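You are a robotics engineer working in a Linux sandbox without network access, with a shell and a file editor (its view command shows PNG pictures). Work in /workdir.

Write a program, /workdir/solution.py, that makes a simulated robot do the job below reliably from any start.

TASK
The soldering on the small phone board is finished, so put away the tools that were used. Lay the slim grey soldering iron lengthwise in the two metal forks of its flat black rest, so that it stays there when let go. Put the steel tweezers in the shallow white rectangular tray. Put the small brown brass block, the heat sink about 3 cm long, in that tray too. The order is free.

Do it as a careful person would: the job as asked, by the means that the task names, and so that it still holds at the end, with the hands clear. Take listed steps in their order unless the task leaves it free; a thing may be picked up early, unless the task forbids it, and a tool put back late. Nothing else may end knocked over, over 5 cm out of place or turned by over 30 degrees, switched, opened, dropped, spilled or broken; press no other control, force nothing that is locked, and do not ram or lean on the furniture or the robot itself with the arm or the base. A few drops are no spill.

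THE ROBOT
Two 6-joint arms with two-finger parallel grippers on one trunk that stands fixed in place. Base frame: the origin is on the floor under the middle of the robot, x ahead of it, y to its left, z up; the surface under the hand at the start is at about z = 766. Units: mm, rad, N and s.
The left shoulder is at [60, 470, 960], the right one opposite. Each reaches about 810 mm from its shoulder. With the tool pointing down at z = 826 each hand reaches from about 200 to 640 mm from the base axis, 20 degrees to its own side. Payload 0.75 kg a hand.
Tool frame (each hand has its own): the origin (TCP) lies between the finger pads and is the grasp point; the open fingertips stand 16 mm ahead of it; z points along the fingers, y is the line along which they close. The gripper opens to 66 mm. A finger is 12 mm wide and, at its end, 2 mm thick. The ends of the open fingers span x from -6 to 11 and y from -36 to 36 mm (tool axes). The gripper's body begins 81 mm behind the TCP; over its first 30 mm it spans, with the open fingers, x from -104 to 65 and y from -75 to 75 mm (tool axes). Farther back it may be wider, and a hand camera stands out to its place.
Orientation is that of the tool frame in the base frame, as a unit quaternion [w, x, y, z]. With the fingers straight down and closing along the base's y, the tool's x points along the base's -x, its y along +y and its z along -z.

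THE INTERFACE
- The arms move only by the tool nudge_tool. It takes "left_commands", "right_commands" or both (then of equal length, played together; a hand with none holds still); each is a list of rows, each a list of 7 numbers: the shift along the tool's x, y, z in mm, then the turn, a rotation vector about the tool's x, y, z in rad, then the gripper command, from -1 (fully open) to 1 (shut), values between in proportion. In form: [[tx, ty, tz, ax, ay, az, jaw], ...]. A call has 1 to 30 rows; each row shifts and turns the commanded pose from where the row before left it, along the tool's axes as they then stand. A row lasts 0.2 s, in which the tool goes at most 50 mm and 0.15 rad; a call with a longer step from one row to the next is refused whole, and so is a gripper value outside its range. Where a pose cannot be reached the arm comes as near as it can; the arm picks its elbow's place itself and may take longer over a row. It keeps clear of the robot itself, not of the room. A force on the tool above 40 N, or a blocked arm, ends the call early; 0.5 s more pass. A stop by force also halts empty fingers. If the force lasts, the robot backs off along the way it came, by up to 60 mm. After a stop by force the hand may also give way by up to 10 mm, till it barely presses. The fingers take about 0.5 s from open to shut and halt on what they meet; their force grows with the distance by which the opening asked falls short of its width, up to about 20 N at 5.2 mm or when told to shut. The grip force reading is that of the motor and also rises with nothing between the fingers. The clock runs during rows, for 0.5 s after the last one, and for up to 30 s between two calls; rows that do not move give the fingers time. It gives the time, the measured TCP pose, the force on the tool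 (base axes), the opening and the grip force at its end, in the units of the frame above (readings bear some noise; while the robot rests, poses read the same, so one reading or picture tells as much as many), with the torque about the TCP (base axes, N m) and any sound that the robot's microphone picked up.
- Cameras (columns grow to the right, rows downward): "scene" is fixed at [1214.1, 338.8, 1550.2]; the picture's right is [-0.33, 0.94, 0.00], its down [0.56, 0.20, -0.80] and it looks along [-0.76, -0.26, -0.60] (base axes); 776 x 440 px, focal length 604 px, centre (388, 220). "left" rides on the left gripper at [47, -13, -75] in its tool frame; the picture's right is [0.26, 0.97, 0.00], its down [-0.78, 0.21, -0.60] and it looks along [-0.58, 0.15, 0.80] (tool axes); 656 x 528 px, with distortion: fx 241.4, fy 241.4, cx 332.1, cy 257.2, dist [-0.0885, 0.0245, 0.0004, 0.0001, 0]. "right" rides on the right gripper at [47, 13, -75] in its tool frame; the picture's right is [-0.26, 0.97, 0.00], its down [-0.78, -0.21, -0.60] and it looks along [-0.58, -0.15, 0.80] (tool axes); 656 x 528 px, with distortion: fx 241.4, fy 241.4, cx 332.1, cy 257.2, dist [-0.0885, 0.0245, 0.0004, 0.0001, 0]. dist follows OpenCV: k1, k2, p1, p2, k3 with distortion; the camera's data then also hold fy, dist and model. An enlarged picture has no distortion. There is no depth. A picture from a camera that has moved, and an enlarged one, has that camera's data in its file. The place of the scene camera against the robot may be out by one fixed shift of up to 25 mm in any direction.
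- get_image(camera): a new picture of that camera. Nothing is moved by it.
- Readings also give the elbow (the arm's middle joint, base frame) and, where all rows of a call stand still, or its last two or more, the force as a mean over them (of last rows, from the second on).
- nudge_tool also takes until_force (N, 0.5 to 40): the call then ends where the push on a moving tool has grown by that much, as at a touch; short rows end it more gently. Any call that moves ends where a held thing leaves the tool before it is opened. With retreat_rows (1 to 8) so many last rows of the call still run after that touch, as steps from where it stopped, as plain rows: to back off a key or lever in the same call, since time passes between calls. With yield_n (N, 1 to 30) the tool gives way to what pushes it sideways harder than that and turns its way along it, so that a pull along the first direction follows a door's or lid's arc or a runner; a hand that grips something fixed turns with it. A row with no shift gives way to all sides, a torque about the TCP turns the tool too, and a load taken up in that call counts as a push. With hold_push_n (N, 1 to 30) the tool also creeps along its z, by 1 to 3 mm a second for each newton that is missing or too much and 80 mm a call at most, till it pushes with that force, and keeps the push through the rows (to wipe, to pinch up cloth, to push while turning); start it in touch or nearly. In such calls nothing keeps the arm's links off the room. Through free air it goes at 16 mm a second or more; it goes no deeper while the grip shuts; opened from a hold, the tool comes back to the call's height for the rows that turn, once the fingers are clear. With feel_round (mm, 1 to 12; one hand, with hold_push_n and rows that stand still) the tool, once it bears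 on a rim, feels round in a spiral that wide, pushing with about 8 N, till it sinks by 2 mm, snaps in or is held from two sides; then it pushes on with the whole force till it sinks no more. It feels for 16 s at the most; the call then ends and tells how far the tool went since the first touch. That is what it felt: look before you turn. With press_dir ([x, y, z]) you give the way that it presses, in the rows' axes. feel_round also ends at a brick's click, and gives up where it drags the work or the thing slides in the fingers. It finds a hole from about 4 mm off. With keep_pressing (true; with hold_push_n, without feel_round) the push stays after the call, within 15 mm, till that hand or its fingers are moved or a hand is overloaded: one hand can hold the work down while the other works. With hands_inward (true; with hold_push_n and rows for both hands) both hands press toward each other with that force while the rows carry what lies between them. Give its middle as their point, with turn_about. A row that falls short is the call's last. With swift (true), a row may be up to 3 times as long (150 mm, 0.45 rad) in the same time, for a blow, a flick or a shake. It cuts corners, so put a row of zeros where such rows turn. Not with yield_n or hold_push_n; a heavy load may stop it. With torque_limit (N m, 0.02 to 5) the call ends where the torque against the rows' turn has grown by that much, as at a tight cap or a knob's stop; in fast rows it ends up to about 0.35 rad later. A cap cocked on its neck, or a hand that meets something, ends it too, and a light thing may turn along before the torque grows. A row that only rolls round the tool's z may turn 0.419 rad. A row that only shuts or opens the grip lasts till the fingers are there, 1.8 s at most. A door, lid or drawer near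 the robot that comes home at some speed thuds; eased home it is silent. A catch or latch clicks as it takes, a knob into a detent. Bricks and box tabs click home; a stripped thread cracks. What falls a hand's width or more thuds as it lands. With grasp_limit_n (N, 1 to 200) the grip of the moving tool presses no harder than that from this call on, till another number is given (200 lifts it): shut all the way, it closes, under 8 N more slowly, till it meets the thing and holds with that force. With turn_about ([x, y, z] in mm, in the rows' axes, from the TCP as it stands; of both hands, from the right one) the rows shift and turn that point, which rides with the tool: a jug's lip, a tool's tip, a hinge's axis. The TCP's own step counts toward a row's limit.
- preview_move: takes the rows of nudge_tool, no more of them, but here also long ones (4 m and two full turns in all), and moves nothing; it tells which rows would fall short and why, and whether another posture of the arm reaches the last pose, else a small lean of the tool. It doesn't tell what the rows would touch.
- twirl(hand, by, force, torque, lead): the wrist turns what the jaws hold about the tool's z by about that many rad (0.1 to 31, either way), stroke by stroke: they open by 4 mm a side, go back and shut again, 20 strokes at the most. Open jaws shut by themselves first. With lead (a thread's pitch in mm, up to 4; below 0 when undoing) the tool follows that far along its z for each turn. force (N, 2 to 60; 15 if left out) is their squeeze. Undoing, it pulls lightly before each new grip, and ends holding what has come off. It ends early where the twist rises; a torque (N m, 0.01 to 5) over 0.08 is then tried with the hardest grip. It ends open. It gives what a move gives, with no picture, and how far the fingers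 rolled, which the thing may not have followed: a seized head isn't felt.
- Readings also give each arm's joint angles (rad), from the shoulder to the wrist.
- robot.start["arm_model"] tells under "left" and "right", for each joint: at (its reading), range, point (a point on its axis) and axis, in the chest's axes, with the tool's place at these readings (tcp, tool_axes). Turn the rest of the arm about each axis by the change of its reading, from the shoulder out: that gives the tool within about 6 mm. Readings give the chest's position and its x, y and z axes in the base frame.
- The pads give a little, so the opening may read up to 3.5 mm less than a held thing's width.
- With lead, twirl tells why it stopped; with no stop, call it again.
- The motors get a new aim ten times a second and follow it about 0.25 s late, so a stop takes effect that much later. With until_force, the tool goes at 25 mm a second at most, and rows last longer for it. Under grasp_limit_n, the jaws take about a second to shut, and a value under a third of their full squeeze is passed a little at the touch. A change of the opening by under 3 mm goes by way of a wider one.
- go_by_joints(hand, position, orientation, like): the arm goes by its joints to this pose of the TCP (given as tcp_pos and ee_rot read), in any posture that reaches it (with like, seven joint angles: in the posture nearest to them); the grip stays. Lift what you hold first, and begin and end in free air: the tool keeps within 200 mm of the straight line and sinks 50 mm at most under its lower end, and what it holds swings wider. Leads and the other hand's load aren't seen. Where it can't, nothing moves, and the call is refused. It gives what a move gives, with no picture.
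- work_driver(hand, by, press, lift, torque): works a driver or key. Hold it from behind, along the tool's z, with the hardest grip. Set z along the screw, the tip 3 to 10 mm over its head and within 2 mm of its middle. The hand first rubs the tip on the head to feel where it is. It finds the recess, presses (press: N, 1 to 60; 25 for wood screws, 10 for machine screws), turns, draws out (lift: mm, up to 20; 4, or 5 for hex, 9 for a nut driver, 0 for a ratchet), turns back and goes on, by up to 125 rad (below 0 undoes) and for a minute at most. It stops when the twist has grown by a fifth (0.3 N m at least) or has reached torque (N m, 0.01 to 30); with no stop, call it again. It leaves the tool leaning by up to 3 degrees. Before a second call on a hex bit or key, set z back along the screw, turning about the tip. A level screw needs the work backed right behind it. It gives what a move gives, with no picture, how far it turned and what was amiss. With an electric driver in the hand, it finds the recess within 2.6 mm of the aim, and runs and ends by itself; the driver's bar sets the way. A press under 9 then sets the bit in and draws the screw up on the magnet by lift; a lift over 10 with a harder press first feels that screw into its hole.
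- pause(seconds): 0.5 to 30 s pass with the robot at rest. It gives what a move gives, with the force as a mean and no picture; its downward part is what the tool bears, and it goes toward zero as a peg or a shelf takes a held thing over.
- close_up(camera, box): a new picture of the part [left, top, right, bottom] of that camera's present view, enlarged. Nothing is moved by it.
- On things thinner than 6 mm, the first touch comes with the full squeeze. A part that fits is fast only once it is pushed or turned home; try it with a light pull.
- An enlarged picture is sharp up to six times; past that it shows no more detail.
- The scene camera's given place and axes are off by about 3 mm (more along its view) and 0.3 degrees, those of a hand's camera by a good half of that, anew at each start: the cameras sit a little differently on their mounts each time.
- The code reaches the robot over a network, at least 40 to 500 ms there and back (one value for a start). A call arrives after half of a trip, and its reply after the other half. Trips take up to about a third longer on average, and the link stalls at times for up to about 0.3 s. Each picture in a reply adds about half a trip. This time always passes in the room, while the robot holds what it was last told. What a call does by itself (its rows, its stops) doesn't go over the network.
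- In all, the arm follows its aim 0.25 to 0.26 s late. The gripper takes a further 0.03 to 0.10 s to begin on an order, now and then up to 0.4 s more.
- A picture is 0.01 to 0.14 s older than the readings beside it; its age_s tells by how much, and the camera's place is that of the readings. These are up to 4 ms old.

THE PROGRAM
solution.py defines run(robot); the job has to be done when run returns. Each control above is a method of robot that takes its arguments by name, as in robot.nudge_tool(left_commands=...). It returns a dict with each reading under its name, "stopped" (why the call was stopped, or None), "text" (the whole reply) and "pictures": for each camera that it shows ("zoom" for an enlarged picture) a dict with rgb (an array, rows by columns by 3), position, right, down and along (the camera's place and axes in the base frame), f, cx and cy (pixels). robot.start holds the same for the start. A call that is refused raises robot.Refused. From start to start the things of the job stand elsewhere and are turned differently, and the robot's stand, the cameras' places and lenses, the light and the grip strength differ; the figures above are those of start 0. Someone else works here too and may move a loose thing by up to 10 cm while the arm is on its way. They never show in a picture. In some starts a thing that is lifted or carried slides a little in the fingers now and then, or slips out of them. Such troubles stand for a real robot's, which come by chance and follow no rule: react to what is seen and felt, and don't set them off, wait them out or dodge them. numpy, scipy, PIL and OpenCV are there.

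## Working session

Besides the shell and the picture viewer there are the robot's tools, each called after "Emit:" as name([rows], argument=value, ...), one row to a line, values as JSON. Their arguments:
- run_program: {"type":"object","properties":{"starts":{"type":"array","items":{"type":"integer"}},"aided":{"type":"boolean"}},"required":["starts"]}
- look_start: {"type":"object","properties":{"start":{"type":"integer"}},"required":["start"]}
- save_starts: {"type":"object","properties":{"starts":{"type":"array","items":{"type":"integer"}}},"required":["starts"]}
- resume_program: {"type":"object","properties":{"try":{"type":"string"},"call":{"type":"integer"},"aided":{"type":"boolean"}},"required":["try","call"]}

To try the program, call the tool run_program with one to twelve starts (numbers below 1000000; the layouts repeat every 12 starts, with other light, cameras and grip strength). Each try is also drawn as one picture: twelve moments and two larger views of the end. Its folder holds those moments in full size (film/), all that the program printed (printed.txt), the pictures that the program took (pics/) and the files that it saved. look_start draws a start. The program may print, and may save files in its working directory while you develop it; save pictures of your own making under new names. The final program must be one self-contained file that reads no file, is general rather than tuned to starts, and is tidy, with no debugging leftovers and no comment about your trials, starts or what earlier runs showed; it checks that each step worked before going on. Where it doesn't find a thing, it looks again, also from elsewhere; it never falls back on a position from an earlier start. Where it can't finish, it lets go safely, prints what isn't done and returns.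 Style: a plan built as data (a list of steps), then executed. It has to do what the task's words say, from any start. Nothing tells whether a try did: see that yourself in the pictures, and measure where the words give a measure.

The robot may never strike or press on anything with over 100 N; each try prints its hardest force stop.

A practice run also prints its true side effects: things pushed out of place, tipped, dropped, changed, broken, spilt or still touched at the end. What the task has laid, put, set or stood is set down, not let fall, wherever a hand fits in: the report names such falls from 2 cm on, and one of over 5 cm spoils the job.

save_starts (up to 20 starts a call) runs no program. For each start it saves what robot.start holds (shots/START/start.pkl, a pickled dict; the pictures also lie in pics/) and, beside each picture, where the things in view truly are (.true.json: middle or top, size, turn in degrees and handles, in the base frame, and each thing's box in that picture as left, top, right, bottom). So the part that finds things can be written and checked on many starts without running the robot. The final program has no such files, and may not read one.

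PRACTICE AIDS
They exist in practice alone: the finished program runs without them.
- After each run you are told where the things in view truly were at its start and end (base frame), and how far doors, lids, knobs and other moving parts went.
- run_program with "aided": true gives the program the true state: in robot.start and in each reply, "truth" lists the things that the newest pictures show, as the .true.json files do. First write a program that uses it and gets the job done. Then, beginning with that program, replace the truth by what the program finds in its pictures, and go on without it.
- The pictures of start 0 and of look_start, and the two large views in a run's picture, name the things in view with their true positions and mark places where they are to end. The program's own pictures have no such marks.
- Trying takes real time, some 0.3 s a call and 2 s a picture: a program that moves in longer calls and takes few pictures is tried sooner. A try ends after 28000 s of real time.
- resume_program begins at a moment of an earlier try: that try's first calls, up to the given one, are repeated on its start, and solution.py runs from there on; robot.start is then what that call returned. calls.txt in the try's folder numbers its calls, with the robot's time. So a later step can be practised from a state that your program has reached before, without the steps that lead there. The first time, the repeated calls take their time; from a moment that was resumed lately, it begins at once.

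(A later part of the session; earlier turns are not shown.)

View /workdir/view/a.png

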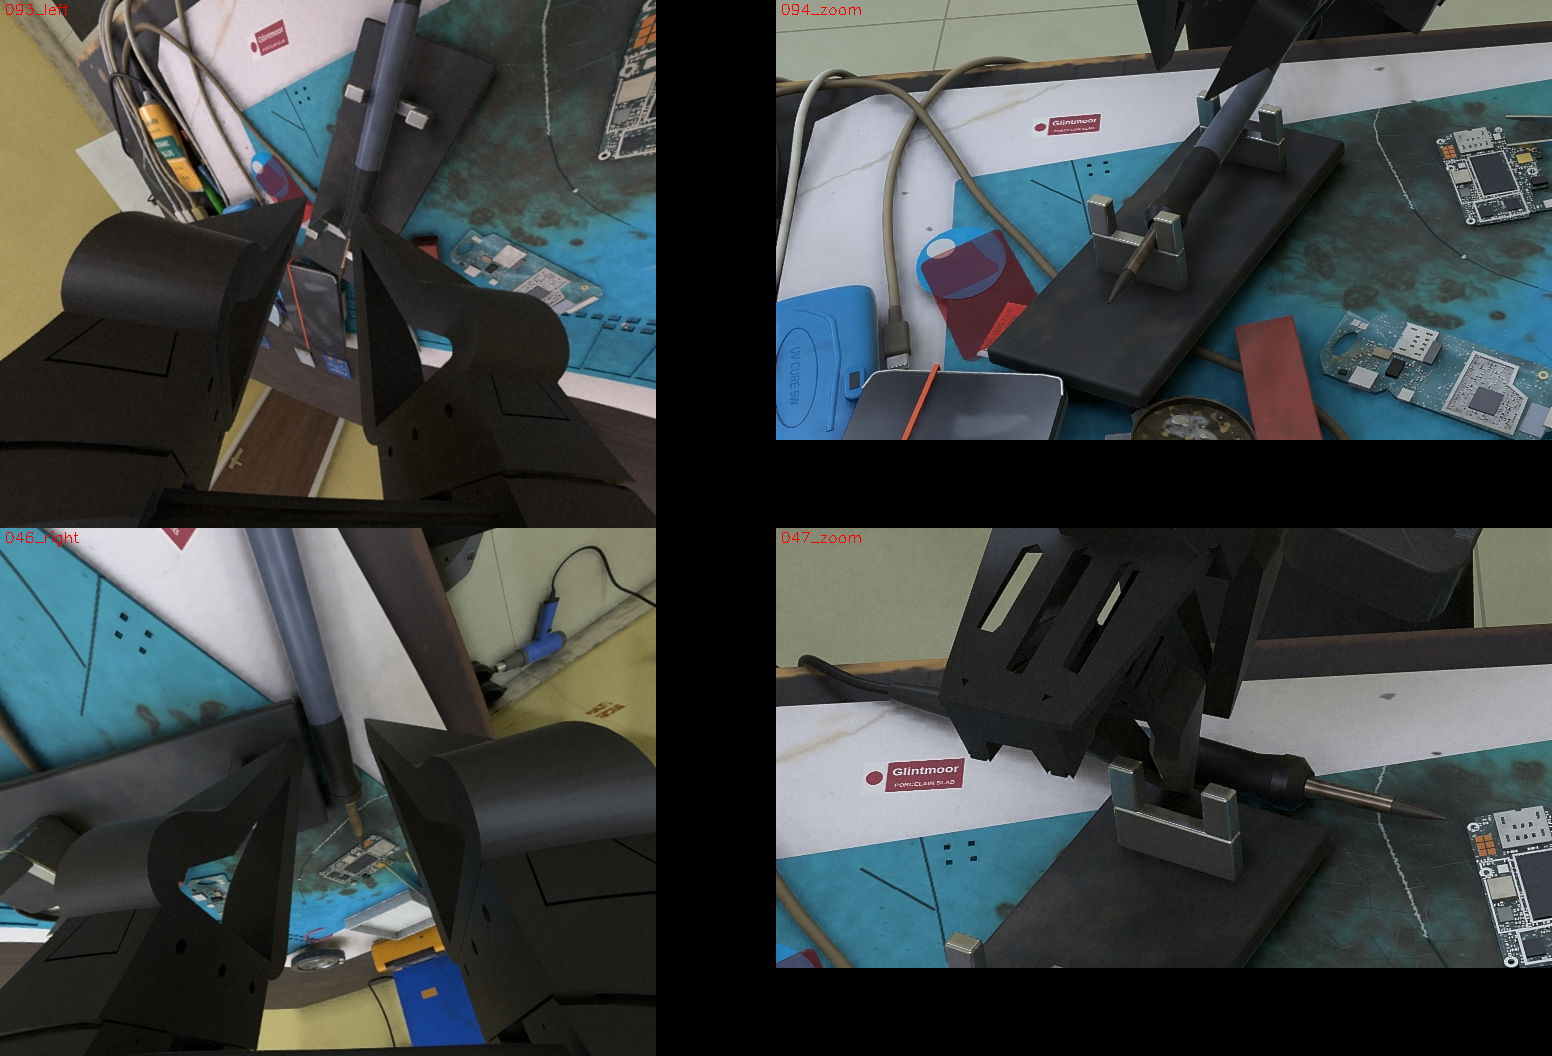

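```bash
cd /workdir && ls . src dev && cat src/10_head.py src/20_view.py src/30_shapes.py
```

```text
.:
built.py
dev
pics
runs
shots
solution.py
src
start0
view

dev:
003_start0_V.pkl
003_start5_V.pkl
004_start2_O.pkl
004_start2_V.pkl
004_start6_O.pkl
004_start6_V.pkl
004_start7_O.pkl
004_start7_V.pkl
004_start9_O.pkl
004_start9_V.pkl
S.py
base.py
build.py
devtail.py
fr.npy
lay.py
loc.py
m.py
mont.py
t1.py
t10.py
t11.py
t12.py
t13.py
t14.py
t15.py
t16.py
t17.py
t2.py
t3.py
t4.py
t5.py
t6.py
t7.py
t8.py
t9.py

src:
10_head.py
20_view.py
30_shapes.py
40_find.py
50_arm.py
55_plan.py
60_work.py
"""Put away the soldering tools: the iron into its rest, the tweezers and the heat sink into the tray.

The arms' readings are too rough for this, so all is measured in a bench frame: close-ups of the
scene camera give a map of the bench, each hand picture is located against that map, and wire
models of the things are fitted to the pictures' edges. Units are mm and rad.
"""
from collections import namedtuple
from functools import cached_property
from itertools import product

import cv2
import numpy as np
from scipy import sparse
from scipy.spatial import KDTree

MAT = 769.5                          # height of the work mat in the bench frame
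AREA = (230, 790, -330, 400)         # the part of the bench that the arms can serve: x0, x1, y0, y1
EX, EY, UP = np.eye(3)
DEG = np.pi / 180


class Setback(Exception):
    """A step did not work; the job that it belongs to may be begun again."""


# ---------------------------------------------------------------- geometry

def norm(v):
    return np.linalg.norm(v, axis=-1)


def unit(v):
    v = np.asarray(v, float)
    return v / np.maximum(norm(v), 1e-9)[..., None]


def turn(vector):
    """The rotation matrix of a rotation vector."""
    return cv2.Rodrigues(np.array(vector, float))[0]


def turn_vector(matrix):
    return cv2.Rodrigues(np.array(matrix, float))[0].ravel()


def wrap(angle):
    return (angle + np.pi) % (2 * np.pi) - np.pi


def bearing(v):
    return np.arctan2(v[1], v[0])


def lattice(*values):
    return np.array(list(product(*values)), float)


class Pose(namedtuple("Pose", "p R")):
    """A frame: its origin p, and its axes as the columns of R."""

    def __call__(self, points):
        return np.asarray(points, float) @ self.R.T + self.p

    def __matmul__(self, other):
        return Pose(self(other.p), self.R @ other.R)

    def __sub__(self, other):
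        """The shift and the turn that take the other frame to this one."""
        return np.r_[self.p - other.p, turn_vector(self.R @ other.R.T)]

    def inverse(self):
        return Pose(-self.R.T @ self.p, self.R.T)

    def moved(self, step):
        return Pose(self.p + step[:3], turn(step[3:6]) @ self.R)

    def swung(self, point, vector):
        rotation = turn(vector)
        return Pose(point + rotation @ (self.p - point), rotation @ self.R)

    def raised(self, height):
        return Pose(self.p + height * UP, self.R)


def level(x, y, z, yaw=0.0):
    return Pose(np.array([x, y, z], float), turn(yaw * UP))


def bench_grid(step, z):
    x, y = np.meshgrid(np.arange(AREA[0], AREA[1], step), np.arange(AREA[2], AREA[3], step), indexing="ij")
    return np.stack([x, y, np.full(x.shape, z)], -1)


# ---------------------------------------------------------------- pictures

class View:
    """A picture with its camera's model and pose."""

    def __init__(self, picture):
        self.develop(picture)
        u, _, v = np.linalg.svd(np.array([picture["right"], picture["down"], picture["along"]], float).T)
        self.pose = Pose(np.array(picture["position"], float), u @ v)
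        pixels = self.rgb[::4, ::4].reshape(-1, 3)
        self.white = pixels[pixels.min(1) >= np.percentile(pixels.min(1), 96)].mean(0) + 1

    def develop(self, picture):
        self.rgb = np.ascontiguousarray(picture["rgb"], np.uint8)
        self.focal = np.array([picture["f"], picture.get("fy", picture["f"])], float)
        self.centre = np.array([picture["cx"], picture["cy"]], float) - 0.5
        self.dist = np.array(picture.get("dist", np.zeros(5)), float)
        self.clear = np.zeros(self.rgb.shape[:2], np.uint8)
        self.clear[3:-3, 3:-3] = 1

    def project(self, points):
        d = (points - self.pose.p) @ self.pose.R
        depth = np.maximum(d[..., 2], 1e-3)
        x, y = np.clip(d[..., 0] / depth, -9, 9), np.clip(d[..., 1] / depth, -9, 9)
        if self.dist.any():
            k1, k2, p1, p2, k3 = self.dist
            r = np.minimum(x * x + y * y, 9)
            x, y = x * k + 2 * p1 * x * y + p2 * (r + 2 * x * x), y * k + p1 * (r + 2 * y * y) + 2 * p2 * x * y
        return np.stack([x, y], -1) * self.focal + self.centre

    def sample(self, image, points):
        """The image's values at a rows-by-columns array of points, and which of them can be seen."""
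        at = self.project(points).astype(np.float32)
        return (cv2.remap(image, at, None, cv2.INTER_LINEAR, borderMode=cv2.BORDER_REPLICATE),
                cv2.remap(self.clear, at, None, cv2.INTER_NEAREST) > 0)

    def sees(self, points):
        return self.sample(self.clear, points[None])[1][0]

    def hide(self, points):
        """Leave out the part of the picture that these points enclose."""
        cv2.fillConvexPoly(self.clear, cv2.convexHull(self.project(points).round().astype(np.int32)), 0)

    def pixel(self, points):
        """About how large a pixel is at these points."""
        return norm(points - self.pose.p) / self.focal[0]

    @cached_property
    def slopes(self):
        tones = cv2.GaussianBlur(np.log(self.rgb.astype(np.float32) + 25), (0, 0), 0.6)
        return [cv2.Sobel(tones, -1, *order, scale=1 / 8) for order in ((1, 0), (0, 1))]

    def probe(self, points, directions, reach):
        """Look across each edge: how strong the edges within reach are, how far off, and which way that is."""
        across = np.cross(directions, unit(points - self.pose.p))
        usable = norm(across) > 0.3
        across = unit(across)
        reach = np.maximum(reach, 0.8 * self.pixel(points))
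        offsets = np.linspace(-3, 3, 25)
        line = points[:, None] + across[:, None] * (reach[:, None] * offsets)[..., None]
        (dx, seen), (dy, _) = (self.sample(slope, line) for slope in self.slopes)
        tx, ty = unit(self.project(points + 0.5 * directions) - self.project(points)).T[:, :, None, None]
        strength = np.maximum(norm(dx * ty - dy * tx) - 1.5 * norm(dx * tx + dy * ty), 0)
        crest = strength / (cv2.dilate(strength, np.ones((1, 9))) + 1e-6)
        answer = strength ** 2 / (strength ** 2 + 0.03 ** 2) * crest ** 6 * np.exp(-offsets ** 2 / 2) * seen
        offset = (answer ** 2 @ offsets) / ((answer ** 2).sum(1) + 1e-9) * reach
        return answer.max(1), offset, across, usable & seen[:, len(offsets) // 2]


class CloseUp(View):
    """An enlarged part of a view, whose pose and white it shares."""

    pose = property(lambda self: self.whole.pose)

    def __init__(self, picture, whole):
        self.develop(picture)
        self.whole, self.white = whole, whole.white


def overhead(views, step, z):
    """The views of one camera as a white-balanced picture of the plane at height z, and its valid part."""
    grid = bench_grid(step, z)
    picture, valid = np.zeros(grid.shape, np.float32), np.zeros(grid.shape[:2], bool)
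    for view in views:
        blur = 0.4 * step * view.focal[0] / norm(view.pose.p - grid.mean((0, 1)))
        part, seen = view.sample(cv2.GaussianBlur(view.rgb, (0, 0), blur), grid)
        picture[seen] = part[seen] / view.white
        valid |= seen
    return picture, valid


def grey(picture):
    return np.log(picture.astype(np.float32) @ np.float32([0.2, 0.45, 0.35]) + 0.1)


Sighting = namedtuple("Sighting", "view marks rays spreads")


class Bench:
    """A map of landmarks: patches of the scene camera's view, whose heights the hand cameras settle."""

    STEP, HALF = 0.5, 14

    def __init__(self, tiles):
        picture, valid = overhead(tiles, self.STEP, MAT)
        self.blurred = [cv2.GaussianBlur(grey(picture), (0, 0), blur) for blur in (0.7, 1.4, 2.4)]
        inner = cv2.erode(valid.astype(np.uint8), np.ones((41, 41)), borderValue=0)
        corner = cv2.cornerMinEigenVal(self.blurred[1], 17) * inner
        self.cells = np.argwhere((corner == cv2.dilate(corner, np.ones((15, 15)))) & (corner > 8e-6))
        self.marks = bench_grid(self.STEP, MAT)[tuple(self.cells.T)]
        red, green, blue = cv2.split(cv2.GaussianBlur(picture, (0, 0), 2))
        teal = cv2.blur(np.float32((green > 1.1 * red) & (blue > 0.95 * red)), (29, 29))[tuple(self.cells.T)]
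        self.relief = np.where(teal > 0.9, 0.2, 60.0)       # the variance of a landmark's height above the mat
        self.unsure = self.relief + 0.5
        self.scene = tiles[0].whole
        self.middle = self.marks.mean(0)

    def match(self, view, reach):
        """Find the landmarks within reach of where the view's pose puts them."""
        span = int(reach / self.STEP)
        side = np.arange(-self.HALF - span, self.HALF + span + 1) * self.STEP
        window = np.stack(np.broadcast_arrays(side[:, None], side, 0), -1)
        image = cv2.GaussianBlur(grey(view.rgb / view.white), (0, 0), 0.6)
        steep = unit(view.pose.p - self.marks)[:, 2]
        found = []
        for k in np.flatnonzero(view.sees(self.marks) & (steep > 0.42)):
            pixel = view.pixel(self.marks[k])
            i, j = self.cells[k] - self.HALF
            patch = self.blurred[np.searchsorted([0.6, 1.2], pixel)][i:, j:][:2 * self.HALF + 1, :2 * self.HALF + 1]
            fit = cv2.matchTemplate(view.sample(image, self.marks[k] + window)[0], patch, cv2.TM_CCOEFF_NORMED)
            a, b = np.unravel_index(fit.argmax(), fit.shape)
            if fit[a, b] < 0.78 or min(a, b) == 0 or max(a, b) == 2 * span:
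                continue
            c = fit[a - 1:a + 2, b - 1:b + 2].astype(float)
            skew = (c[2, 0] + c[0, 2] - c[0, 0] - c[2, 2]) / 4
            bend = np.array([[2 * c[1, 1] - c[0, 1] - c[2, 1], skew], [skew, 2 * c[1, 1] - c[1, 0] - c[1, 2]]])
            if np.linalg.det(bend) <= 1e-7:
                continue
            slack = np.linalg.inv(bend)
            peak = np.clip(slack @ [c[2, 1] - c[0, 1], c[1, 2] - c[1, 0]] / 2, -1, 1)
            spot = self.marks[k] + np.r_[peak + (a - span, b - span), 0] * self.STEP
            spread = 0.01 * (1.03 - c[1, 1]) * slack + (0.25 * pixel / steep[k]) ** 2 * np.eye(2)
            found.append((k, unit(view.pose.inverse()(spot)), spread))
        return Sighting(view, *map(np.array, zip(*found))) if len(found) >= 12 else None

    def locate(self, view, doubt):
        """Correct the view's pose, which may be out by doubt. Gives the pose's covariance, or None."""
        guess = view.pose
        for reach in (doubt, 7, 4) if doubt > 7 else (7, 4):
            seen = self.match(view, reach)
            if seen and reach > 7:
                core = cv2.solvePnPRansac(
                    self.marks[seen.marks], seen.rays[:, :2] / seen.rays[:, 2:], np.eye(3), None,
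                    iterationsCount=5000, reprojectionError=0.014, confidence=0.9999, flags=cv2.SOLVEPNP_AP3P)[3]
                if core is not None and len(core) >= 10:
                    self.adjust([Sighting(view, *(part[core[:, 0]] for part in seen[1:]))], (50, 20, 10, 6))
            if seen:
                covariance, agreeing = self.adjust([seen], (8, 6, 4, 3, 3, 2, 2, 2, 2))
            change = view.pose - guess
            if not seen or norm(change[:3]) > 10 + 1.5 * doubt or norm(change[3:]) > 0.05 + 0.005 * doubt:
                view.pose = guess
                return None
        if agreeing < max(14, 0.6 * len(seen.marks), 0.08 * view.sees(self.marks).sum()):
            view.pose = guess
            return None
        return covariance

    def settle(self, views):
        """Refine the map and the poses of these located views together."""
        for reach in (12, 5):
            sightings = [seen for seen in (self.match(view, reach) for view in views) if seen]
            self.adjust(sightings, (8, 6, 4, 3, 2, 2, 2, 2), remap=True)

    def adjust(self, sightings, tolerances, remap=False):
        """Robust bundle adjustment of the views' poses, the landmarks' heights and the scene camera's tilt."""
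        count = len(self.marks)
        size = count + 2 + 6 * len(sightings)
        for tolerance in tolerances:
            sight = self.marks - self.scene.pose.p
            slide = sight / sight[:, 2:]
            swing = np.stack([np.cross(axis, self.marks - self.middle) for axis in (EX, EY)], -1)
            swing = (swing - slide[:, :, None] * swing[:, 2:])[:, :2]
            blocks, errors = [], []
            for i, (view, k, rays, spread) in enumerate(sightings):
                ray = rays @ view.pose.R.T
                ray /= ray[:, 2:]
                arm = ray * (self.marks[k, 2:] - view.pose.p[2])
                motion = np.stack([np.broadcast_to(a, arm.shape) for a in np.eye(3)]
                                  + [np.cross(a, arm) for a in np.eye(3)], -1)
                slope = np.concatenate([(ray - slide[k])[:, :2, None], -swing[k],
                                        (motion - ray[:, :, None] * motion[:, 2:])[:, :2]], -1)
                if not remap:
                    spread = spread + self.unsure[k, None, None] * slope[:, :, :1] * slope[:, None, :, 0]
                weights = np.linalg.inv(np.linalg.cholesky(spread))
                error = (weights @ (self.marks[k] - view.pose.p - arm)[:, :2, None])[..., 0]
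                trust = 1 / np.sqrt(1 + (norm(error) / tolerance) ** 2)
                columns = np.c_[k, np.tile(count + np.r_[0:2, 2 + 6 * i:8 + 6 * i], (len(k), 1))].repeat(2, 0)
                values = (weights @ slope * trust[:, None, None]).ravel()
                blocks.append(sparse.csr_matrix((values, columns.ravel(), np.arange(2 * len(k) + 1) * 9),
                                                (2 * len(k), size)))
                errors.append((error * trust[:, None]).ravel())
            system = sparse.vstack(blocks).tocsc()[:, 0 if remap else -6:]
            normal, pull = (system.T @ system).toarray(), system.T @ np.concatenate(errors)
            if remap:
                height = self.marks[:, 2] - MAT
                flatness = 3 / (self.relief + height ** 2)
                normal[np.diag_indices(count + 2)] += np.r_[flatness, 1e5, 1e5]
                pull[:count] -= flatness * height
            step = np.linalg.solve(normal + 1e-6 * np.eye(len(pull)), pull)
            for seen, change in zip(sightings, step[-6 * len(sightings):].reshape(-1, 6)):
                seen.view.pose = seen.view.pose.moved(change)
            if remap:
                self.unsure = 4 / np.diag(normal)[:count]
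                tilt = np.r_[step[count:count + 2], 0]
                self.scene.pose = self.scene.pose.swung(self.middle, tilt)
                sight = sight @ turn(tilt).T
                drop = self.marks[:, 2] + step[:count] - self.scene.pose.p[2]
                self.marks = self.scene.pose.p + sight * (drop / sight[:, 2])[:, None]
        return 9 * np.linalg.inv(normal[-6:, -6:]), int((norm(error) < 3).sum())

    def rescale(self, factor):
        """Scale the map about its middle. Gives the function that does the same to a pose."""
        def scaled(pose):
            return Pose(self.middle + (pose.p - self.middle) * factor, pose.R)

        self.marks = self.middle + (self.marks - self.middle) * factor
        self.scene.pose = scaled(self.scene.pose)
        return scaled


# ---------------------------------------------------------------- shapes
# A shape is a function of the eye's place that gives points on its visible edges, and their directions.
# Each thing's x runs along its length, toward the tips of the iron and of the tweezers.

def along(segments, spacing=2.0):
    points, directions = [], []
    for a, b in np.asarray(segments, float):
        count = max(2, round(norm(b - a) / spacing))
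        points.append(a + (b - a) * (np.arange(count)[:, None] + 0.5) / count)
        directions.append(np.tile(unit(b - a), (count, 1)))
    return np.vstack(points), np.vstack(directions)


def hidden(points, eye, boxes):
    """Which points lie behind one of the boxes, each given by its lowest and its highest corner."""
    ray = eye - points + 1e-9
    covered = np.zeros(len(points), bool)
    for low, high in np.asarray(boxes, float):
        a, b = (low + 0.05 - points) / ray, (high - 0.05 - points) / ray
        covered |= np.maximum(np.minimum(a, b).max(1), 0) < np.maximum(a, b).min(1)
    return covered


def box_edges(box):
    corners = lattice(*zip(*box))
    return [(a, b) for a in corners for b in corners if (a != b).sum() == 1 and (a <= b).all()]


def solid(boxes, segments, spacing=2.0):
    points, directions = along(segments, spacing)

    def shape(eye):
        shown = ~hidden(points, eye, boxes)
        return points[shown], directions[shown]

    return shape


def ring(corners):
    return np.stack([corners, np.roll(corners, -1, 0)], 1)


BLOCK_SIDES, BLOCK_HALF = ring([(-11.6, 9.4, 0), (-11.5, -9.3, 0), (11.4, -7.5, 0), (13.0, 7.4, 0)]), 4.5


def block_shape(eye):
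    facing = np.cross(BLOCK_SIDES[:, 1] - BLOCK_SIDES[:, 0], eye - BLOCK_SIDES[:, 0])[:, 2] < 0
    top = np.copysign(BLOCK_HALF, eye[2]) * UP
    posts = BLOCK_SIDES[facing != np.roll(facing, 1), :1] * 0.96 + [top, -top]
    return along(np.vstack([BLOCK_SIDES + top, BLOCK_SIDES[facing] - top, posts]), 1.5)


TRAY_INSIDE, TRAY_FLOOR, TRAY_RIM = np.array([58.0, 38.0]), 2.0, 12.0
TRAY_BOXES = [((-60, -40, 0), (60, 40, 2)), ((-60, -40, 0), (-58, 40, 12)), ((58, -40, 0), (60, 40, 12)),
              ((-60, -40, 0), (60, -38, 12)), ((-60, 38, 0), (60, 40, 12))]
tray_shape = solid(TRAY_BOXES, [*box_edges(((-60, -40, 0), (60, 40, 12))),
                                *ring([(58, 38, 12), (-58, 38, 12), (-58, -38, 12), (58, -38, 12)])])

FORK_SEATS, FORK_GAP, PRONG = np.array([(-56.0, 0, 16.5), (27.0, 0, 20.5)]), 11.5, 16.0
REST_BOXES = [((-85, -34.7, -6), (85, 34.7, 0))] + [
    ((x - 3, y0, z0), (x + 3, y1, z1)) for x, _, z in FORK_SEATS
    for y0, y1, z0, z1 in ((-20, 20, 0, z), (-20, -FORK_GAP, z, z + PRONG), (FORK_GAP, 20, z, z + PRONG))]
rest_shape = solid(REST_BOXES, [edge for box in REST_BOXES for edge in box_edges(box)])

IRON_PROFILE = np.array([(-97, 3), (-63, 5.4), (-58, 6.3), (3.5, 6.8), (12, 7.3), (30, 6.8), (41, 8.2), (46, 8.2),
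                         (50, 2.6), (78, 2.6), (95, 0.3)])
IRON_RINGS = lattice((-63.0, 3.5, 50.0, 78.0), np.linspace(-1, 1, 11))


def iron_radius(x):
    return np.interp(x, *IRON_PROFILE.T)


def iron_shape(eye):
    distance, facing = norm(eye[1:]), bearing(eye[1:])

    def surface(x, angle):
        return np.stack([x, iron_radius(x) * np.cos(facing + angle), iron_radius(x) * np.sin(facing + angle)], -1)

    x = np.tile(np.r_[-94:46:2.0, 52:92:2.0], 2)
    rim = np.arccos(np.minimum(iron_radius(x) / distance, 1)) * np.repeat([1, -1], len(x) // 2)
    joint, angle = IRON_RINGS.T
    points = np.vstack([surface(x, rim), surface(joint, angle)])
    return points, unit(np.vstack([surface(x + 0.5, rim), surface(joint, angle + 0.05)]) - points)


TWEEZERS_PROFILE = np.array([(-60, 4), (-42, 4.6), (-20, 5), (0, 5), (20, 4.2), (40, 2.5), (60, 0.6)])
LEAF, SPREAD = 1.4, 0.095


def tweezers_leaves(spread):
    """The outer top edges of the two leaves, which stand on edge."""
    x, z = TWEEZERS_PROFILE.T
    return [np.c_[x, side * (LEAF + spread * np.maximum(x - x[1], 0)), z] for side in (1, -1)]


def tweezers_shape(eye, spread=SPREAD):
    near, far = tweezers_leaves(spread)
    lines = [near, far]
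    if abs(eye[1]) > 0.3 * abs(eye[2]):
        lines.append(near * (1, 1, -1))
    if spread and abs(eye[1]) < 3 * abs(eye[2]):
        lines += [near[2:] - LEAF * EY, far[2:] + LEAF * EY]
    sides = along([pair for line in lines for pair in zip(line, line[1:])])
    ends = along([(near[0], far[0]), (near[-1], near[-1] - LEAF * EY), (far[-1], far[-1] + LEAF * EY)], 0.3)
    return [np.vstack(part) * np.copysign(1, [1, eye[1], eye[2]]) for part in zip(sides, ends)]


def shut_tweezers_shape(eye):
    return tweezers_shape(eye, 0)


# The gripper, in the tool frame.
WIDE = 66.0
PAD = np.array([3.6, 0.0, 12.5])
TIP_CORNERS = np.array([(-1.25, 0, 16), (8.5, 0, 16)])
BODY = [lattice((-30, 30), (-76, 76), (-135, -70)), lattice((-104, 0), (-35, 35), (-150, -81)),
        lattice((0, 66), (-35, 35), (-150, -72)), lattice((-45, 45), (-45, 45), (-260, -120))]


def fingers_shape(opening):
    """The outline of the fingertips as their own hand's camera sees it."""
    lines = np.array([TIP_CORNERS, ((-1.25, 0, 16), (-4.85, 0, -4)), ((8.5, 1.2, 16), (14.5, 3.8, -4))])
    lines = lines + opening / 2 * EY
    return solid([], np.vstack([lines, lines * (1, -1, 1)]), 1.0)


def finger_parts(opening, own_camera):
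    """Convex point sets that hold what the gripper hides from its own camera, or from another."""
    tip = lattice((-2.5, 9.5), (-0.7, 2), (17,))
    knee = lattice((-13, 26), (-0.7, 10), (-36,))
    root = np.vstack([lattice((-16, 32), (-1, 14), (-34, -52)),
                      lattice((-200 if own_camera else -30, 28), (-3, 30), (-72,))])
    parts = [(np.vstack(part) + opening / 2 * EY) * (1, side, 1)
             for side in (1, -1) for part in ((tip, knee), (knee, root))]
    return parts if own_camera else parts + BODY


# ---------------------------------------------------------------- kinds of things

def tone(rgb):
    """Log brightness, redness and blueness of white-balanced colours."""
    logs = np.log(rgb + 0.03)
    return np.stack([logs.mean(-1), logs[..., 0] - logs[..., 1], logs[..., 2] - logs[..., 1]], -1)


class Paint(namedtuple("Paint", "tone tolerance")):
    def likeness(self, tones):
        return 1 / (1 + norm((tones - self.tone) / self.tolerance) ** 4)


SLATE = Paint((-0.7, -0.08, 0.17), (0.45, 0.1, 0.1))
BLACK = Paint((-1.2, -0.02, 0.02), (0.4, 0.09, 0.11))
BRASS = Paint((-0.95, 0.05, -0.35), (0.45, 0.15, 0.18))
WHITE = Paint((-0.1, -0.02, -0.02), (0.3, 0.1, 0.1))
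STEEL = Paint((-0.6, 0.0, -0.12), (0.8, 0.2, 0.3))

# A place to grip a thing, in its frame; the fingertips go down by depth past the point.
Hold = namedtuple("Hold", "point across width depth cost")


class Kind:
    """What is known of a thing beforehand.

    paints: its colours, each with points that show it.  stances: the ways in which it may lie on level ground.
    boxes: what it hides other things behind.  holds: where to grip it.  gripped: its shape in the fingers.
    """

    def __init__(self, name, shape, paints, stances, boxes=(), holds=(), gripped=None, rolls=False):
        self.name, self.shape, self.paints, self.stances = name, shape, paints, stances
        self.boxes, self.holds, self.gripped, self.rolls = boxes, holds, gripped or shape, rolls
        self.points = np.vstack([shape(eye)[0] for eye in lattice((0,), (-900, 1, 900), (-900, 1, 900))
                                 if norm(eye) > 9])
        self.radius = norm(self.points).max()


def on_side(height, axis, pitch=0.0):
    return Pose(height * UP, turn(pitch * EY) @ turn(np.pi / 2 * axis))


TRAY = Kind("tray", tray_shape, [(WHITE, lattice(range(-45, 46, 15), (-24, 0, 24), (2,)))],
            [level(0, 0, -2)], TRAY_BOXES)
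REST = Kind("iron rest", rest_shape, [(BLACK, lattice((-76, -35, -15, 5, 58, 76), (-26, 0, 26), (0,)))],
            [level(0, 0, 14)], REST_BOXES)
IRON = Kind("soldering iron", iron_shape,
            [(SLATE, lattice(range(-56, 0, 6), (0,), (0,))), (BLACK, lattice(range(10, 45, 6), (0,), (0,)))],
            [level(0, 0, 7)], rolls=True,
            holds=[Hold((x, 0, 0), EY, 13.2, 5.0, abs(x + 22) / 10) for x in (-32, -22, -10, 10)])
TWEEZERS = Kind("tweezers", tweezers_shape, [(STEEL, lattice(range(-58, -35, 3), (0,), (3,)))],
                [level(0, 0, 5), on_side(5.4, EX, -SPREAD)], gripped=shut_tweezers_shape,
                holds=[Hold((x, 0, 0), across, 11.0, 3.0, abs(x) / 15) for x in (-10, 0, 9) for across in (EY, UP)])
BLOCK = Kind("heat sink", block_shape, [(BRASS, lattice((-8, -3, 3, 8), (-4, 0, 4), (4,)))],
             [level(0, 0, BLOCK_HALF), on_side(8.5, EX)],
             holds=[Hold((0, 0, 0), across, width, 3.0, 0.0) for across, width in ((EY, 17.5), (EX, 24.5), (UP, 9.0))])
```

```bash
cd /workdir && cat src/40_find.py src/50_arm.py
```

```text
# ---------------------------------------------------------------- finding things in pictures

Fit = namedtuple("Fit", "pose support scale")


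def fit(shape, pose, views, freedom, reach=3.0, axes=None, screens=(), stretch=1e-6):
    """Fit a shape to the views' edges; the support, from 0 to 1, is how much of it they show.

    freedom: how far it is expected to stray along and about the axes, which are its own unless given.
    screens: things, as kind and pose, that may hide it.  stretch: how far its scale may stray.
    """
    def outline(view):
        points, directions = shape(pose.inverse()(view.pose.p))
        shown = view.sees(pose(points))
        for kind, place in screens:
            shown &= ~hidden(place.inverse()(pose(points) + UP), place.inverse()(view.pose.p), kind.boxes[1:])
        return view, points[shown], directions[shown]

    first, scale, support = pose, 1.0, 0.0
    frame = np.eye(7)
    frame[:3, :3] = frame[3:6, 3:6] = pose.R if axes is None else axes
    stiffness = frame / np.r_[freedom, stretch] ** 2 @ frame.T
    for turn_number, width in enumerate(np.r_[np.geomspace(reach, 0.5, 12), 0.5, 0.5]):
        if turn_number % 7 == 0:
            outlines = sorted((found for found in map(outline, views) if len(found[1]) > 8),
                              key=lambda found: found[0].pixel(pose.p) / len(found[1]))[:6]
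        normal, pull = stiffness, stiffness @ np.r_[first - pose, 1 - scale]
        answers = [np.zeros(10)]
        for view, points, directions in outlines:
            points = pose(points * scale)
            answer, offset, across, usable = view.probe(points, directions @ pose.R.T, width)
            arm = points - pose.p
            slope = np.c_[across, np.cross(arm, across), (arm * across).sum(1)]
            weight = answer * usable / (width ** 2 + view.pixel(points) ** 2) / 3
            normal, pull = normal + slope.T * weight @ slope, pull + slope.T @ (weight * offset)
            answers.append(answer[usable])
        step = np.linalg.solve(normal, pull)
        pose, scale, support = pose.moved(step), scale + step[6], np.concatenate(answers).mean()
    return Fit(pose, support, scale)


def best(fits):
    return max(fits, key=lambda found: found.support)


def colouring(kind, pose, views):
    """How well, from 0 to 1, the views show the thing's colours at this pose."""
    shares = []
    for paint, points in kind.paints:
        samples = [(view.sample(view.rgb, pose(points)[None]), view.white) for view in views]
        likeness = np.concatenate([paint.likeness(tone(rgb[seen] / white)) for (rgb, seen), white in samples])
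        shares.append(likeness.sum() / (len(likeness) + 1))
    return np.mean(shares)


class TopView:
    """What one camera shows of the bench, laid out from above: its colours, and its edges by direction."""

    HEIGHT, CELL, DIRECTIONS, MARGIN = MAT + 9, 2, 12, 56

    def __init__(self, views):
        picture, valid = overhead(views, 1.0, self.HEIGHT)
        valid = cv2.erode(valid.astype(np.uint8), np.ones((5, 5)))
        self.eye, self.tones = views[0].pose.p, tone(picture[::self.CELL, ::self.CELL])
        dx, dy = (cv2.Sobel(np.log(picture + 0.12), -1, *order, scale=1 / 8) for order in ((0, 1), (1, 0)))
        self.edges = []
        for angle in np.arange(self.DIRECTIONS) * np.pi / self.DIRECTIONS:
            c, s = float(np.cos(angle)), float(np.sin(angle))
            strength = np.maximum(norm(dx * s - dy * c) - 1.5 * norm(dx * c + dy * s), 0) * valid
            edge = cv2.dilate(strength ** 2 / (strength ** 2 + 0.04 ** 2), np.ones((3, 3)))
            edge -= 0.7 * cv2.blur(edge, (21, 21))
            self.edges.append(np.pad(edge[::self.CELL, ::self.CELL], self.MARGIN))

    def candidates(self, kind, stance, count):
        """The likeliest poses of a thing, each with its score."""
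        rows, columns = self.tones.shape[:2]

        def mean(layers, points):
            cells = (points[:, :2] / self.CELL).round().astype(int) + self.MARGIN
            return sum(layer[i:i + rows, j:j + columns] for layer, (i, j) in zip(layers, cells)) / len(cells)

        points, directions = kind.shape(stance.inverse()(1e4 * UP))
        some = slice(None, None, 1 + len(points) // 90)
        colours = [(np.pad(paint.likeness(self.tones).astype(np.float32), self.MARGIN), spots)
                   for paint, spots in kind.paints]
        top, yaws = np.zeros((rows, columns), np.float32), np.zeros((rows, columns))
        for yaw in np.arange(0, 2 * np.pi, 2.5 / kind.radius):
            rotation = turn(yaw * UP) @ stance.R
            bins = (bearing(rotation @ directions[some].T) * self.DIRECTIONS / np.pi).round().astype(int)
            outline = mean([self.edges[k % self.DIRECTIONS] for k in bins], points[some] @ rotation.T)
            colour = sum(mean([layer] * len(spots), spots @ rotation.T) for layer, spots in colours) / len(colours)
            score = (outline + 0.1) * (colour + 0.3)
            yaws[score > top], top = yaw, np.maximum(top, score)
        peaks = np.argwhere(top >= np.maximum(cv2.dilate(top, np.ones((9, 9))), 0.03))
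        peaks = sorted(map(tuple, peaks), key=lambda cell: -top[cell])[:count]
        rise = (MAT + stance(points)[:, 2].mean() - self.HEIGHT) / (self.eye[2] - self.HEIGHT)
        spots = [np.multiply(cell, self.CELL) + AREA[::2] for cell in peaks]
        return [(top[cell], level(*(spot + rise * (self.eye[:2] - spot)), MAT, yaws[cell]) @ stance)
                for cell, spot in zip(peaks, spots)]


def refit(kind, pose, views, screens=(), reach=4.0):
    freedom = (9, 9, 6, 1e-3 if kind.rolls else 0.08, 0.1, 0.15)
    return fit(kind.shape, pose, views, freedom, reach, screens=screens)


def polish(kind, found, views, screens=()):
    """Try the poses that a fit is easily mistaken for: end for end, and shifted along the thing's length."""
    for steps in ([level(0, 0, 0, np.pi)], [level(x * kind.radius, 0, 0) for x in (-0.12, -0.05, 0.05, 0.12)],
                  [Pose(0 * UP, turn(tilt * EY)) for tilt in (-0.08, 0, 0.08)]):
        found = best([found] + [refit(kind, found.pose @ step, views, screens, 2.5) for step in steps])
    return found


def detect(kind, tops, views, screens=()):
    """Search the whole bench for a thing. Gives its pose, or None."""
    def worth(found):
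        return found.support * min(1.0, 0.4 + colouring(kind, found.pose, views))

    for stance in kind.stances:
        options = [(score, pose, top.eye) for top in tops for score, pose in top.candidates(kind, stance, 4)]
        options = sorted(options, key=lambda option: -option[0])[:10]
        fits = []
        for rise, (_, pose, eye) in product((0, 9, -7, 20), options):
            ray = eye - pose.p
            fits.append(refit(kind, Pose(pose.p + ray * rise / ray[2], pose.R), views, screens))
            if len(fits) >= 4 and max(map(worth, fits[-4:])) > 0.55:
                break
        found = fits and polish(kind, max(fits, key=worth), views, screens)
        LOG("detect", kind.name, [round(float(o[0]), 2) for o in options], [round(worth(f), 2) for f in fits][:10], found and (worth(found), found.pose))  #DEV
        if found and worth(found) > 0.42:
            return found.pose
    return None


# ---------------------------------------------------------------- the arms

def pointing(yaw, lean=0.0, roll=0.0):
    """Tool axes with the fingers down and the camera looking toward yaw; lean swings the fingers that way."""
    return turn(yaw * UP) @ turn(roll * EX) @ turn(-lean * EY) @ np.diag([-1.0, 1, -1])


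Fix = namedtuple("Fix", "read camera covariance")


class Arm:
    """One arm, moved to poses of the bench frame in spite of its soft joints and its rough readings."""

    # How far the command must lead each joint to turn it backward, and forward, against friction and weight.
    LEADS = np.array([(-3, -28, -2, -4, -13, -4), (3, 15, 14, 4, -2, 4)]) / 1000
    # Expected errors of the readings: of the six joints, and the shift and the turn of the bench frame.
    DOUBTS = np.r_[np.array([0.7, 0.7, 0.9, 2.2, 2.2, 2.6]) * DEG, 18, 18, 5, 0.01, 0.01, 0.01]

    def __init__(self, robot, name):
        self.robot, self.name, self.side = robot, name, 1 if name == "left" else -1
        model = robot.start["arm_model"][name]
        joints = np.vstack([np.array(model["point"])[[1, 3, 5]], model["tcp"]]) + robot.start["chest position"]
        self.shoulder, self.links = joints[0], norm(np.diff(joints, axis=0))
        self.note(robot.start)
        self.command, self.jaw = self.read, -1.0
        self.mount = self.read.inverse() @ View(robot.start["pictures"][name]).pose
        self.leads, self.fixes, self.offset = self.LEADS.copy(), [], np.zeros(6)
        self.load, self.grip = None, None           # the kind of thing held, and its pose in the tool frame

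    def note(self, reply):
        w, *v = reply[self.name + "_ee_rot"]
        self.read = Pose(np.array(reply[self.name + "_tcp_pos"], float), turn(unit(v) * 2 * np.arctan2(norm(v), w)))
        self.opening = reply[self.name + "_opening"]

    def calibrate(self, views):
        """Find how the camera sits to the fingertips, from pictures that it took of them."""
        whole = {view: view.pose for view in views if not isinstance(view, CloseUp)}
        for view in whole:
            view.pose = self.mount
        fingers = best(fit(fingers_shape(self.opening), level(x, y, 0), views, (2, 2, 2, 0.002, 0.002, 0.002), 2.0)
                       for x, y in lattice((-2, 0, 2), (-2, 0, 2)))
        LOG("mount", self.name, fingers.pose.p, fingers.support)  #DEV
        self.mount = fingers.pose.inverse() @ self.mount
        for view, pose in whole.items():
            view.pose = pose

    def wrist(self, tool):
        return tool.p - self.links[2] * tool.R[:, 2]

    def joints(self, tool):
        """The joints' angles, axes and points for a tool pose, with the elbow up."""
        upper, lower, _ = self.links
        wrist, fingers = self.wrist(tool), tool.R[:, 2]
        span = norm(wrist - self.shoulder)
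        ahead, side, _ = turn(bearing(wrist - self.shoulder) * UP).T
        rise = np.arccos(np.clip((upper ** 2 + span ** 2 - lower ** 2) / (2 * upper * span), -1, 1))
        elbow = self.shoulder + turn(-rise * side) @ (wrist - self.shoulder) * upper / span
        forearm = unit(wrist - elbow)
        hinge = unit(np.cross(forearm, fingers))
        axes = np.array([UP, side, side, forearm, hinge, fingers])
        before = np.array([EX, UP, elbow - self.shoulder, side, forearm, hinge])
        after = np.array([ahead, elbow - self.shoulder, forearm, hinge, fingers, tool.R[:, 1]])
        angles = np.arctan2((np.cross(before, after) * axes).sum(1), (before * after).sum(1))
        return angles, axes, np.array([self.shoulder, self.shoulder, elbow, wrist, wrist, wrist])

    def strain(self, tool):
        """How awkward a pose, as it would be read, is for the arm: 0 when easy, infinite when out of the question."""
        angles = self.joints(tool)[0]
        span = norm(self.wrist(tool) - self.shoulder)
        if span > 592 or angles[1] > 1.39 or not 0.15 < angles[4] < 2.1 or abs(angles[5]) > 2.85:
            return np.inf
        return (max(0, span - 515) / 25) ** 2 + (max(0, 0.6 - angles[4]) / 0.2) ** 2 + (angles[5] / 2.4) ** 4

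    def error(self, read):
        """What must be added to a read pose to get the true one, as the located pictures, the near ones most, tell."""
        def basis(pose):
            _, axes, points = self.joints(pose)
            axes, points = np.vstack([axes, np.eye(3)]), np.vstack([points, np.tile([450, 0, MAT], (3, 1))])
            turns = np.hstack([np.cross(axes, pose.p - points), axes]).T
            return np.hstack([turns[:, :6], np.eye(6, 3), turns[:, 6:]])

        normal, pull = np.diag(self.DOUBTS ** -2), np.zeros(12)
        for fix in self.fixes:
            tool = fix.camera @ self.mount.inverse()
            lever = np.eye(6)
            lever[:3, 3:] = np.cross(np.eye(3), tool.p - fix.camera.p).T
            away = norm((read - fix.read) * np.repeat([1, 100], 3))
            unmodelled = np.diag(np.repeat([0.15, 0.001], 3) * (1 + away / 25)) ** 2
            slope = basis(fix.read)
            weighted = slope.T @ np.linalg.inv(lever @ fix.covariance @ lever.T + unmodelled)
            normal, pull = normal + weighted @ slope, pull + weighted @ (tool - fix.read)
        return basis(read) @ np.linalg.solve(normal, pull)

    @property
    def tool(self):
        return self.read.moved(self.error(self.read))

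    def reading(self, tool):
        """What the arm will read when the tool is at this pose."""
        return tool.moved(-self.error(tool.moved(-self.error(tool))))

    def led(self, pose, leads):
        """The command whose joints lead those of the pose by so much."""
        _, axes, points = self.joints(pose)
        for point, vector in zip(points[::-1], (axes * leads[:, None])[::-1]):
            pose = pose.swung(point, vector)
        return pose

    def send(self, commands, jaws=None):
        """Play the commanded poses, a row each. Gives whether they ran to their end."""
        rows = []
        for k, pose in enumerate(commands):
            step = self.command.inverse() @ pose
            self.command, self.jaw = pose, self.jaw if jaws is None else jaws[k]
            rows.append([float(value) for value in (*step.p, *turn_vector(step.R), self.jaw)])
            if len(rows) == 30 or k == len(commands) - 1:
                reply = self.robot.nudge_tool(**{self.name + "_commands": rows})
                self.note(reply)
                if reply["stopped"] or "out of reach" in reply["text"]:
                    LOG("STOP", reply["stopped"], reply["text"][reply["text"].find("chest axes"):])  #DEV
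                    self.command = self.read
                    return False
                rows = []
        return True

    def path(self, aim, pace):
        """Poses from here to the aim, in a straight line, turning the way that the wrist can."""
        start = self.read

        def heading(pose):
            outward = bearing(pose.p - self.shoulder)
            return outward + wrap(bearing(pose.R[:, 1]) - np.pi / 2 - outward)

        spin = (heading(aim) - heading(start)) * UP
        tilt = turn_vector(turn(-spin) @ aim.R @ start.R.T)
        length = max(norm(aim.p - start.p), 280 * (norm(spin) + norm(tilt)))
        shares = (1 - np.cos(np.linspace(0, np.pi, 3 + int(np.pi / 2 * length / pace)))) / 2
        return [Pose(start.p + s * (aim.p - start.p), turn(s * spin) @ turn(s * tilt) @ start.R) for s in shares]

    def stroke(self, aim, pace):
        """Go to a read pose once, each joint led by its friction, and learn from where the joints come to rest."""
        path = self.path(aim, pace)
        angles = np.array([self.joints(pose)[0] for pose in path])
        steps = np.diff(angles, axis=0)
        ways = np.sign(steps) * (abs(steps).sum(0) > [0.0005, 0.0006, 0.001, 0.002, 0.002, 0.003])
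        middle, half = self.leads.mean(0), np.diff(self.leads, axis=0)[0] / 2
        commands = [self.led(pose, middle + half * way) for pose, way in zip(path, [ways[0] * 0.8, *ways])]
        if not self.send(commands + [commands[-1], self.led(aim, middle)]):
            return False
        short = angles[-1] - self.joints(self.read)[0]
        self.leads = np.clip(self.leads + 0.8 * short * (ways[-1] == [[-1], [1]]),
                             self.LEADS - 0.016, self.LEADS + 0.016)
        LOG("  stroke", self.name, len(commands), ways[-1].astype(int), (short * 1000).round(1), "miss", (aim - self.read)[:3], quiet=1)  #DEV
        return True

    def move(self, tool, pace=28.0, within=6.0, strokes=5):
        """Bring the tool to a pose of the bench frame. pace: the longest step, in mm a row."""
        aim, stops = self.reading(tool), 0
        if norm(self.wrist(aim) - self.shoulder) > self.links[:2].sum() - 6:
            raise Setback(f"the {self.name} arm does not reach")
        for _ in range(strokes):
            stops += not self.stroke(aim, pace)
            miss = norm((aim - self.read) * np.repeat([1, 60], 3))
            if miss < within or stops > 2:
                break
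        if miss > within + 12:
            raise Setback(f"the {self.name} arm was held up")

    def open(self, opening, rows=1):
        jaws = np.linspace(1 - 2 * self.opening / WIDE, 1 - 2 * opening / WIDE, rows + 1).clip(-1, 1)
        self.send([self.command] * (rows + 2), [*jaws[1:], jaws[-1], jaws[-1]])

    def travel(self, goal):
        """Take the empty hand to a pose, over all that stands on the mat."""
        tool = self.tool
        if tool.p[2] < MAT + 85:
            self.move(tool.raised(MAT + 95 - tool.p[2]), 20)
        self.move(goal.raised(max(0, MAT + 95 - goal.p[2])), 38)

    def park(self):
        """Draw the empty hand back from the bench. A hand beside the mat goes straight up first."""
        tool, home = self.tool, Pose(np.array([250.0, 230 * self.side, 1060]), pointing(0))
        if norm(tool.p - home.p) > 30:
            if abs(tool.p[1]) > 150 and not self.fixes and tool.p[2] < home.p[2]:
                self.move(tool.raised(home.p[2] - tool.p[2]))
            self.travel(home)
        if self.opening < WIDE - 1:
            self.open(WIDE)
```

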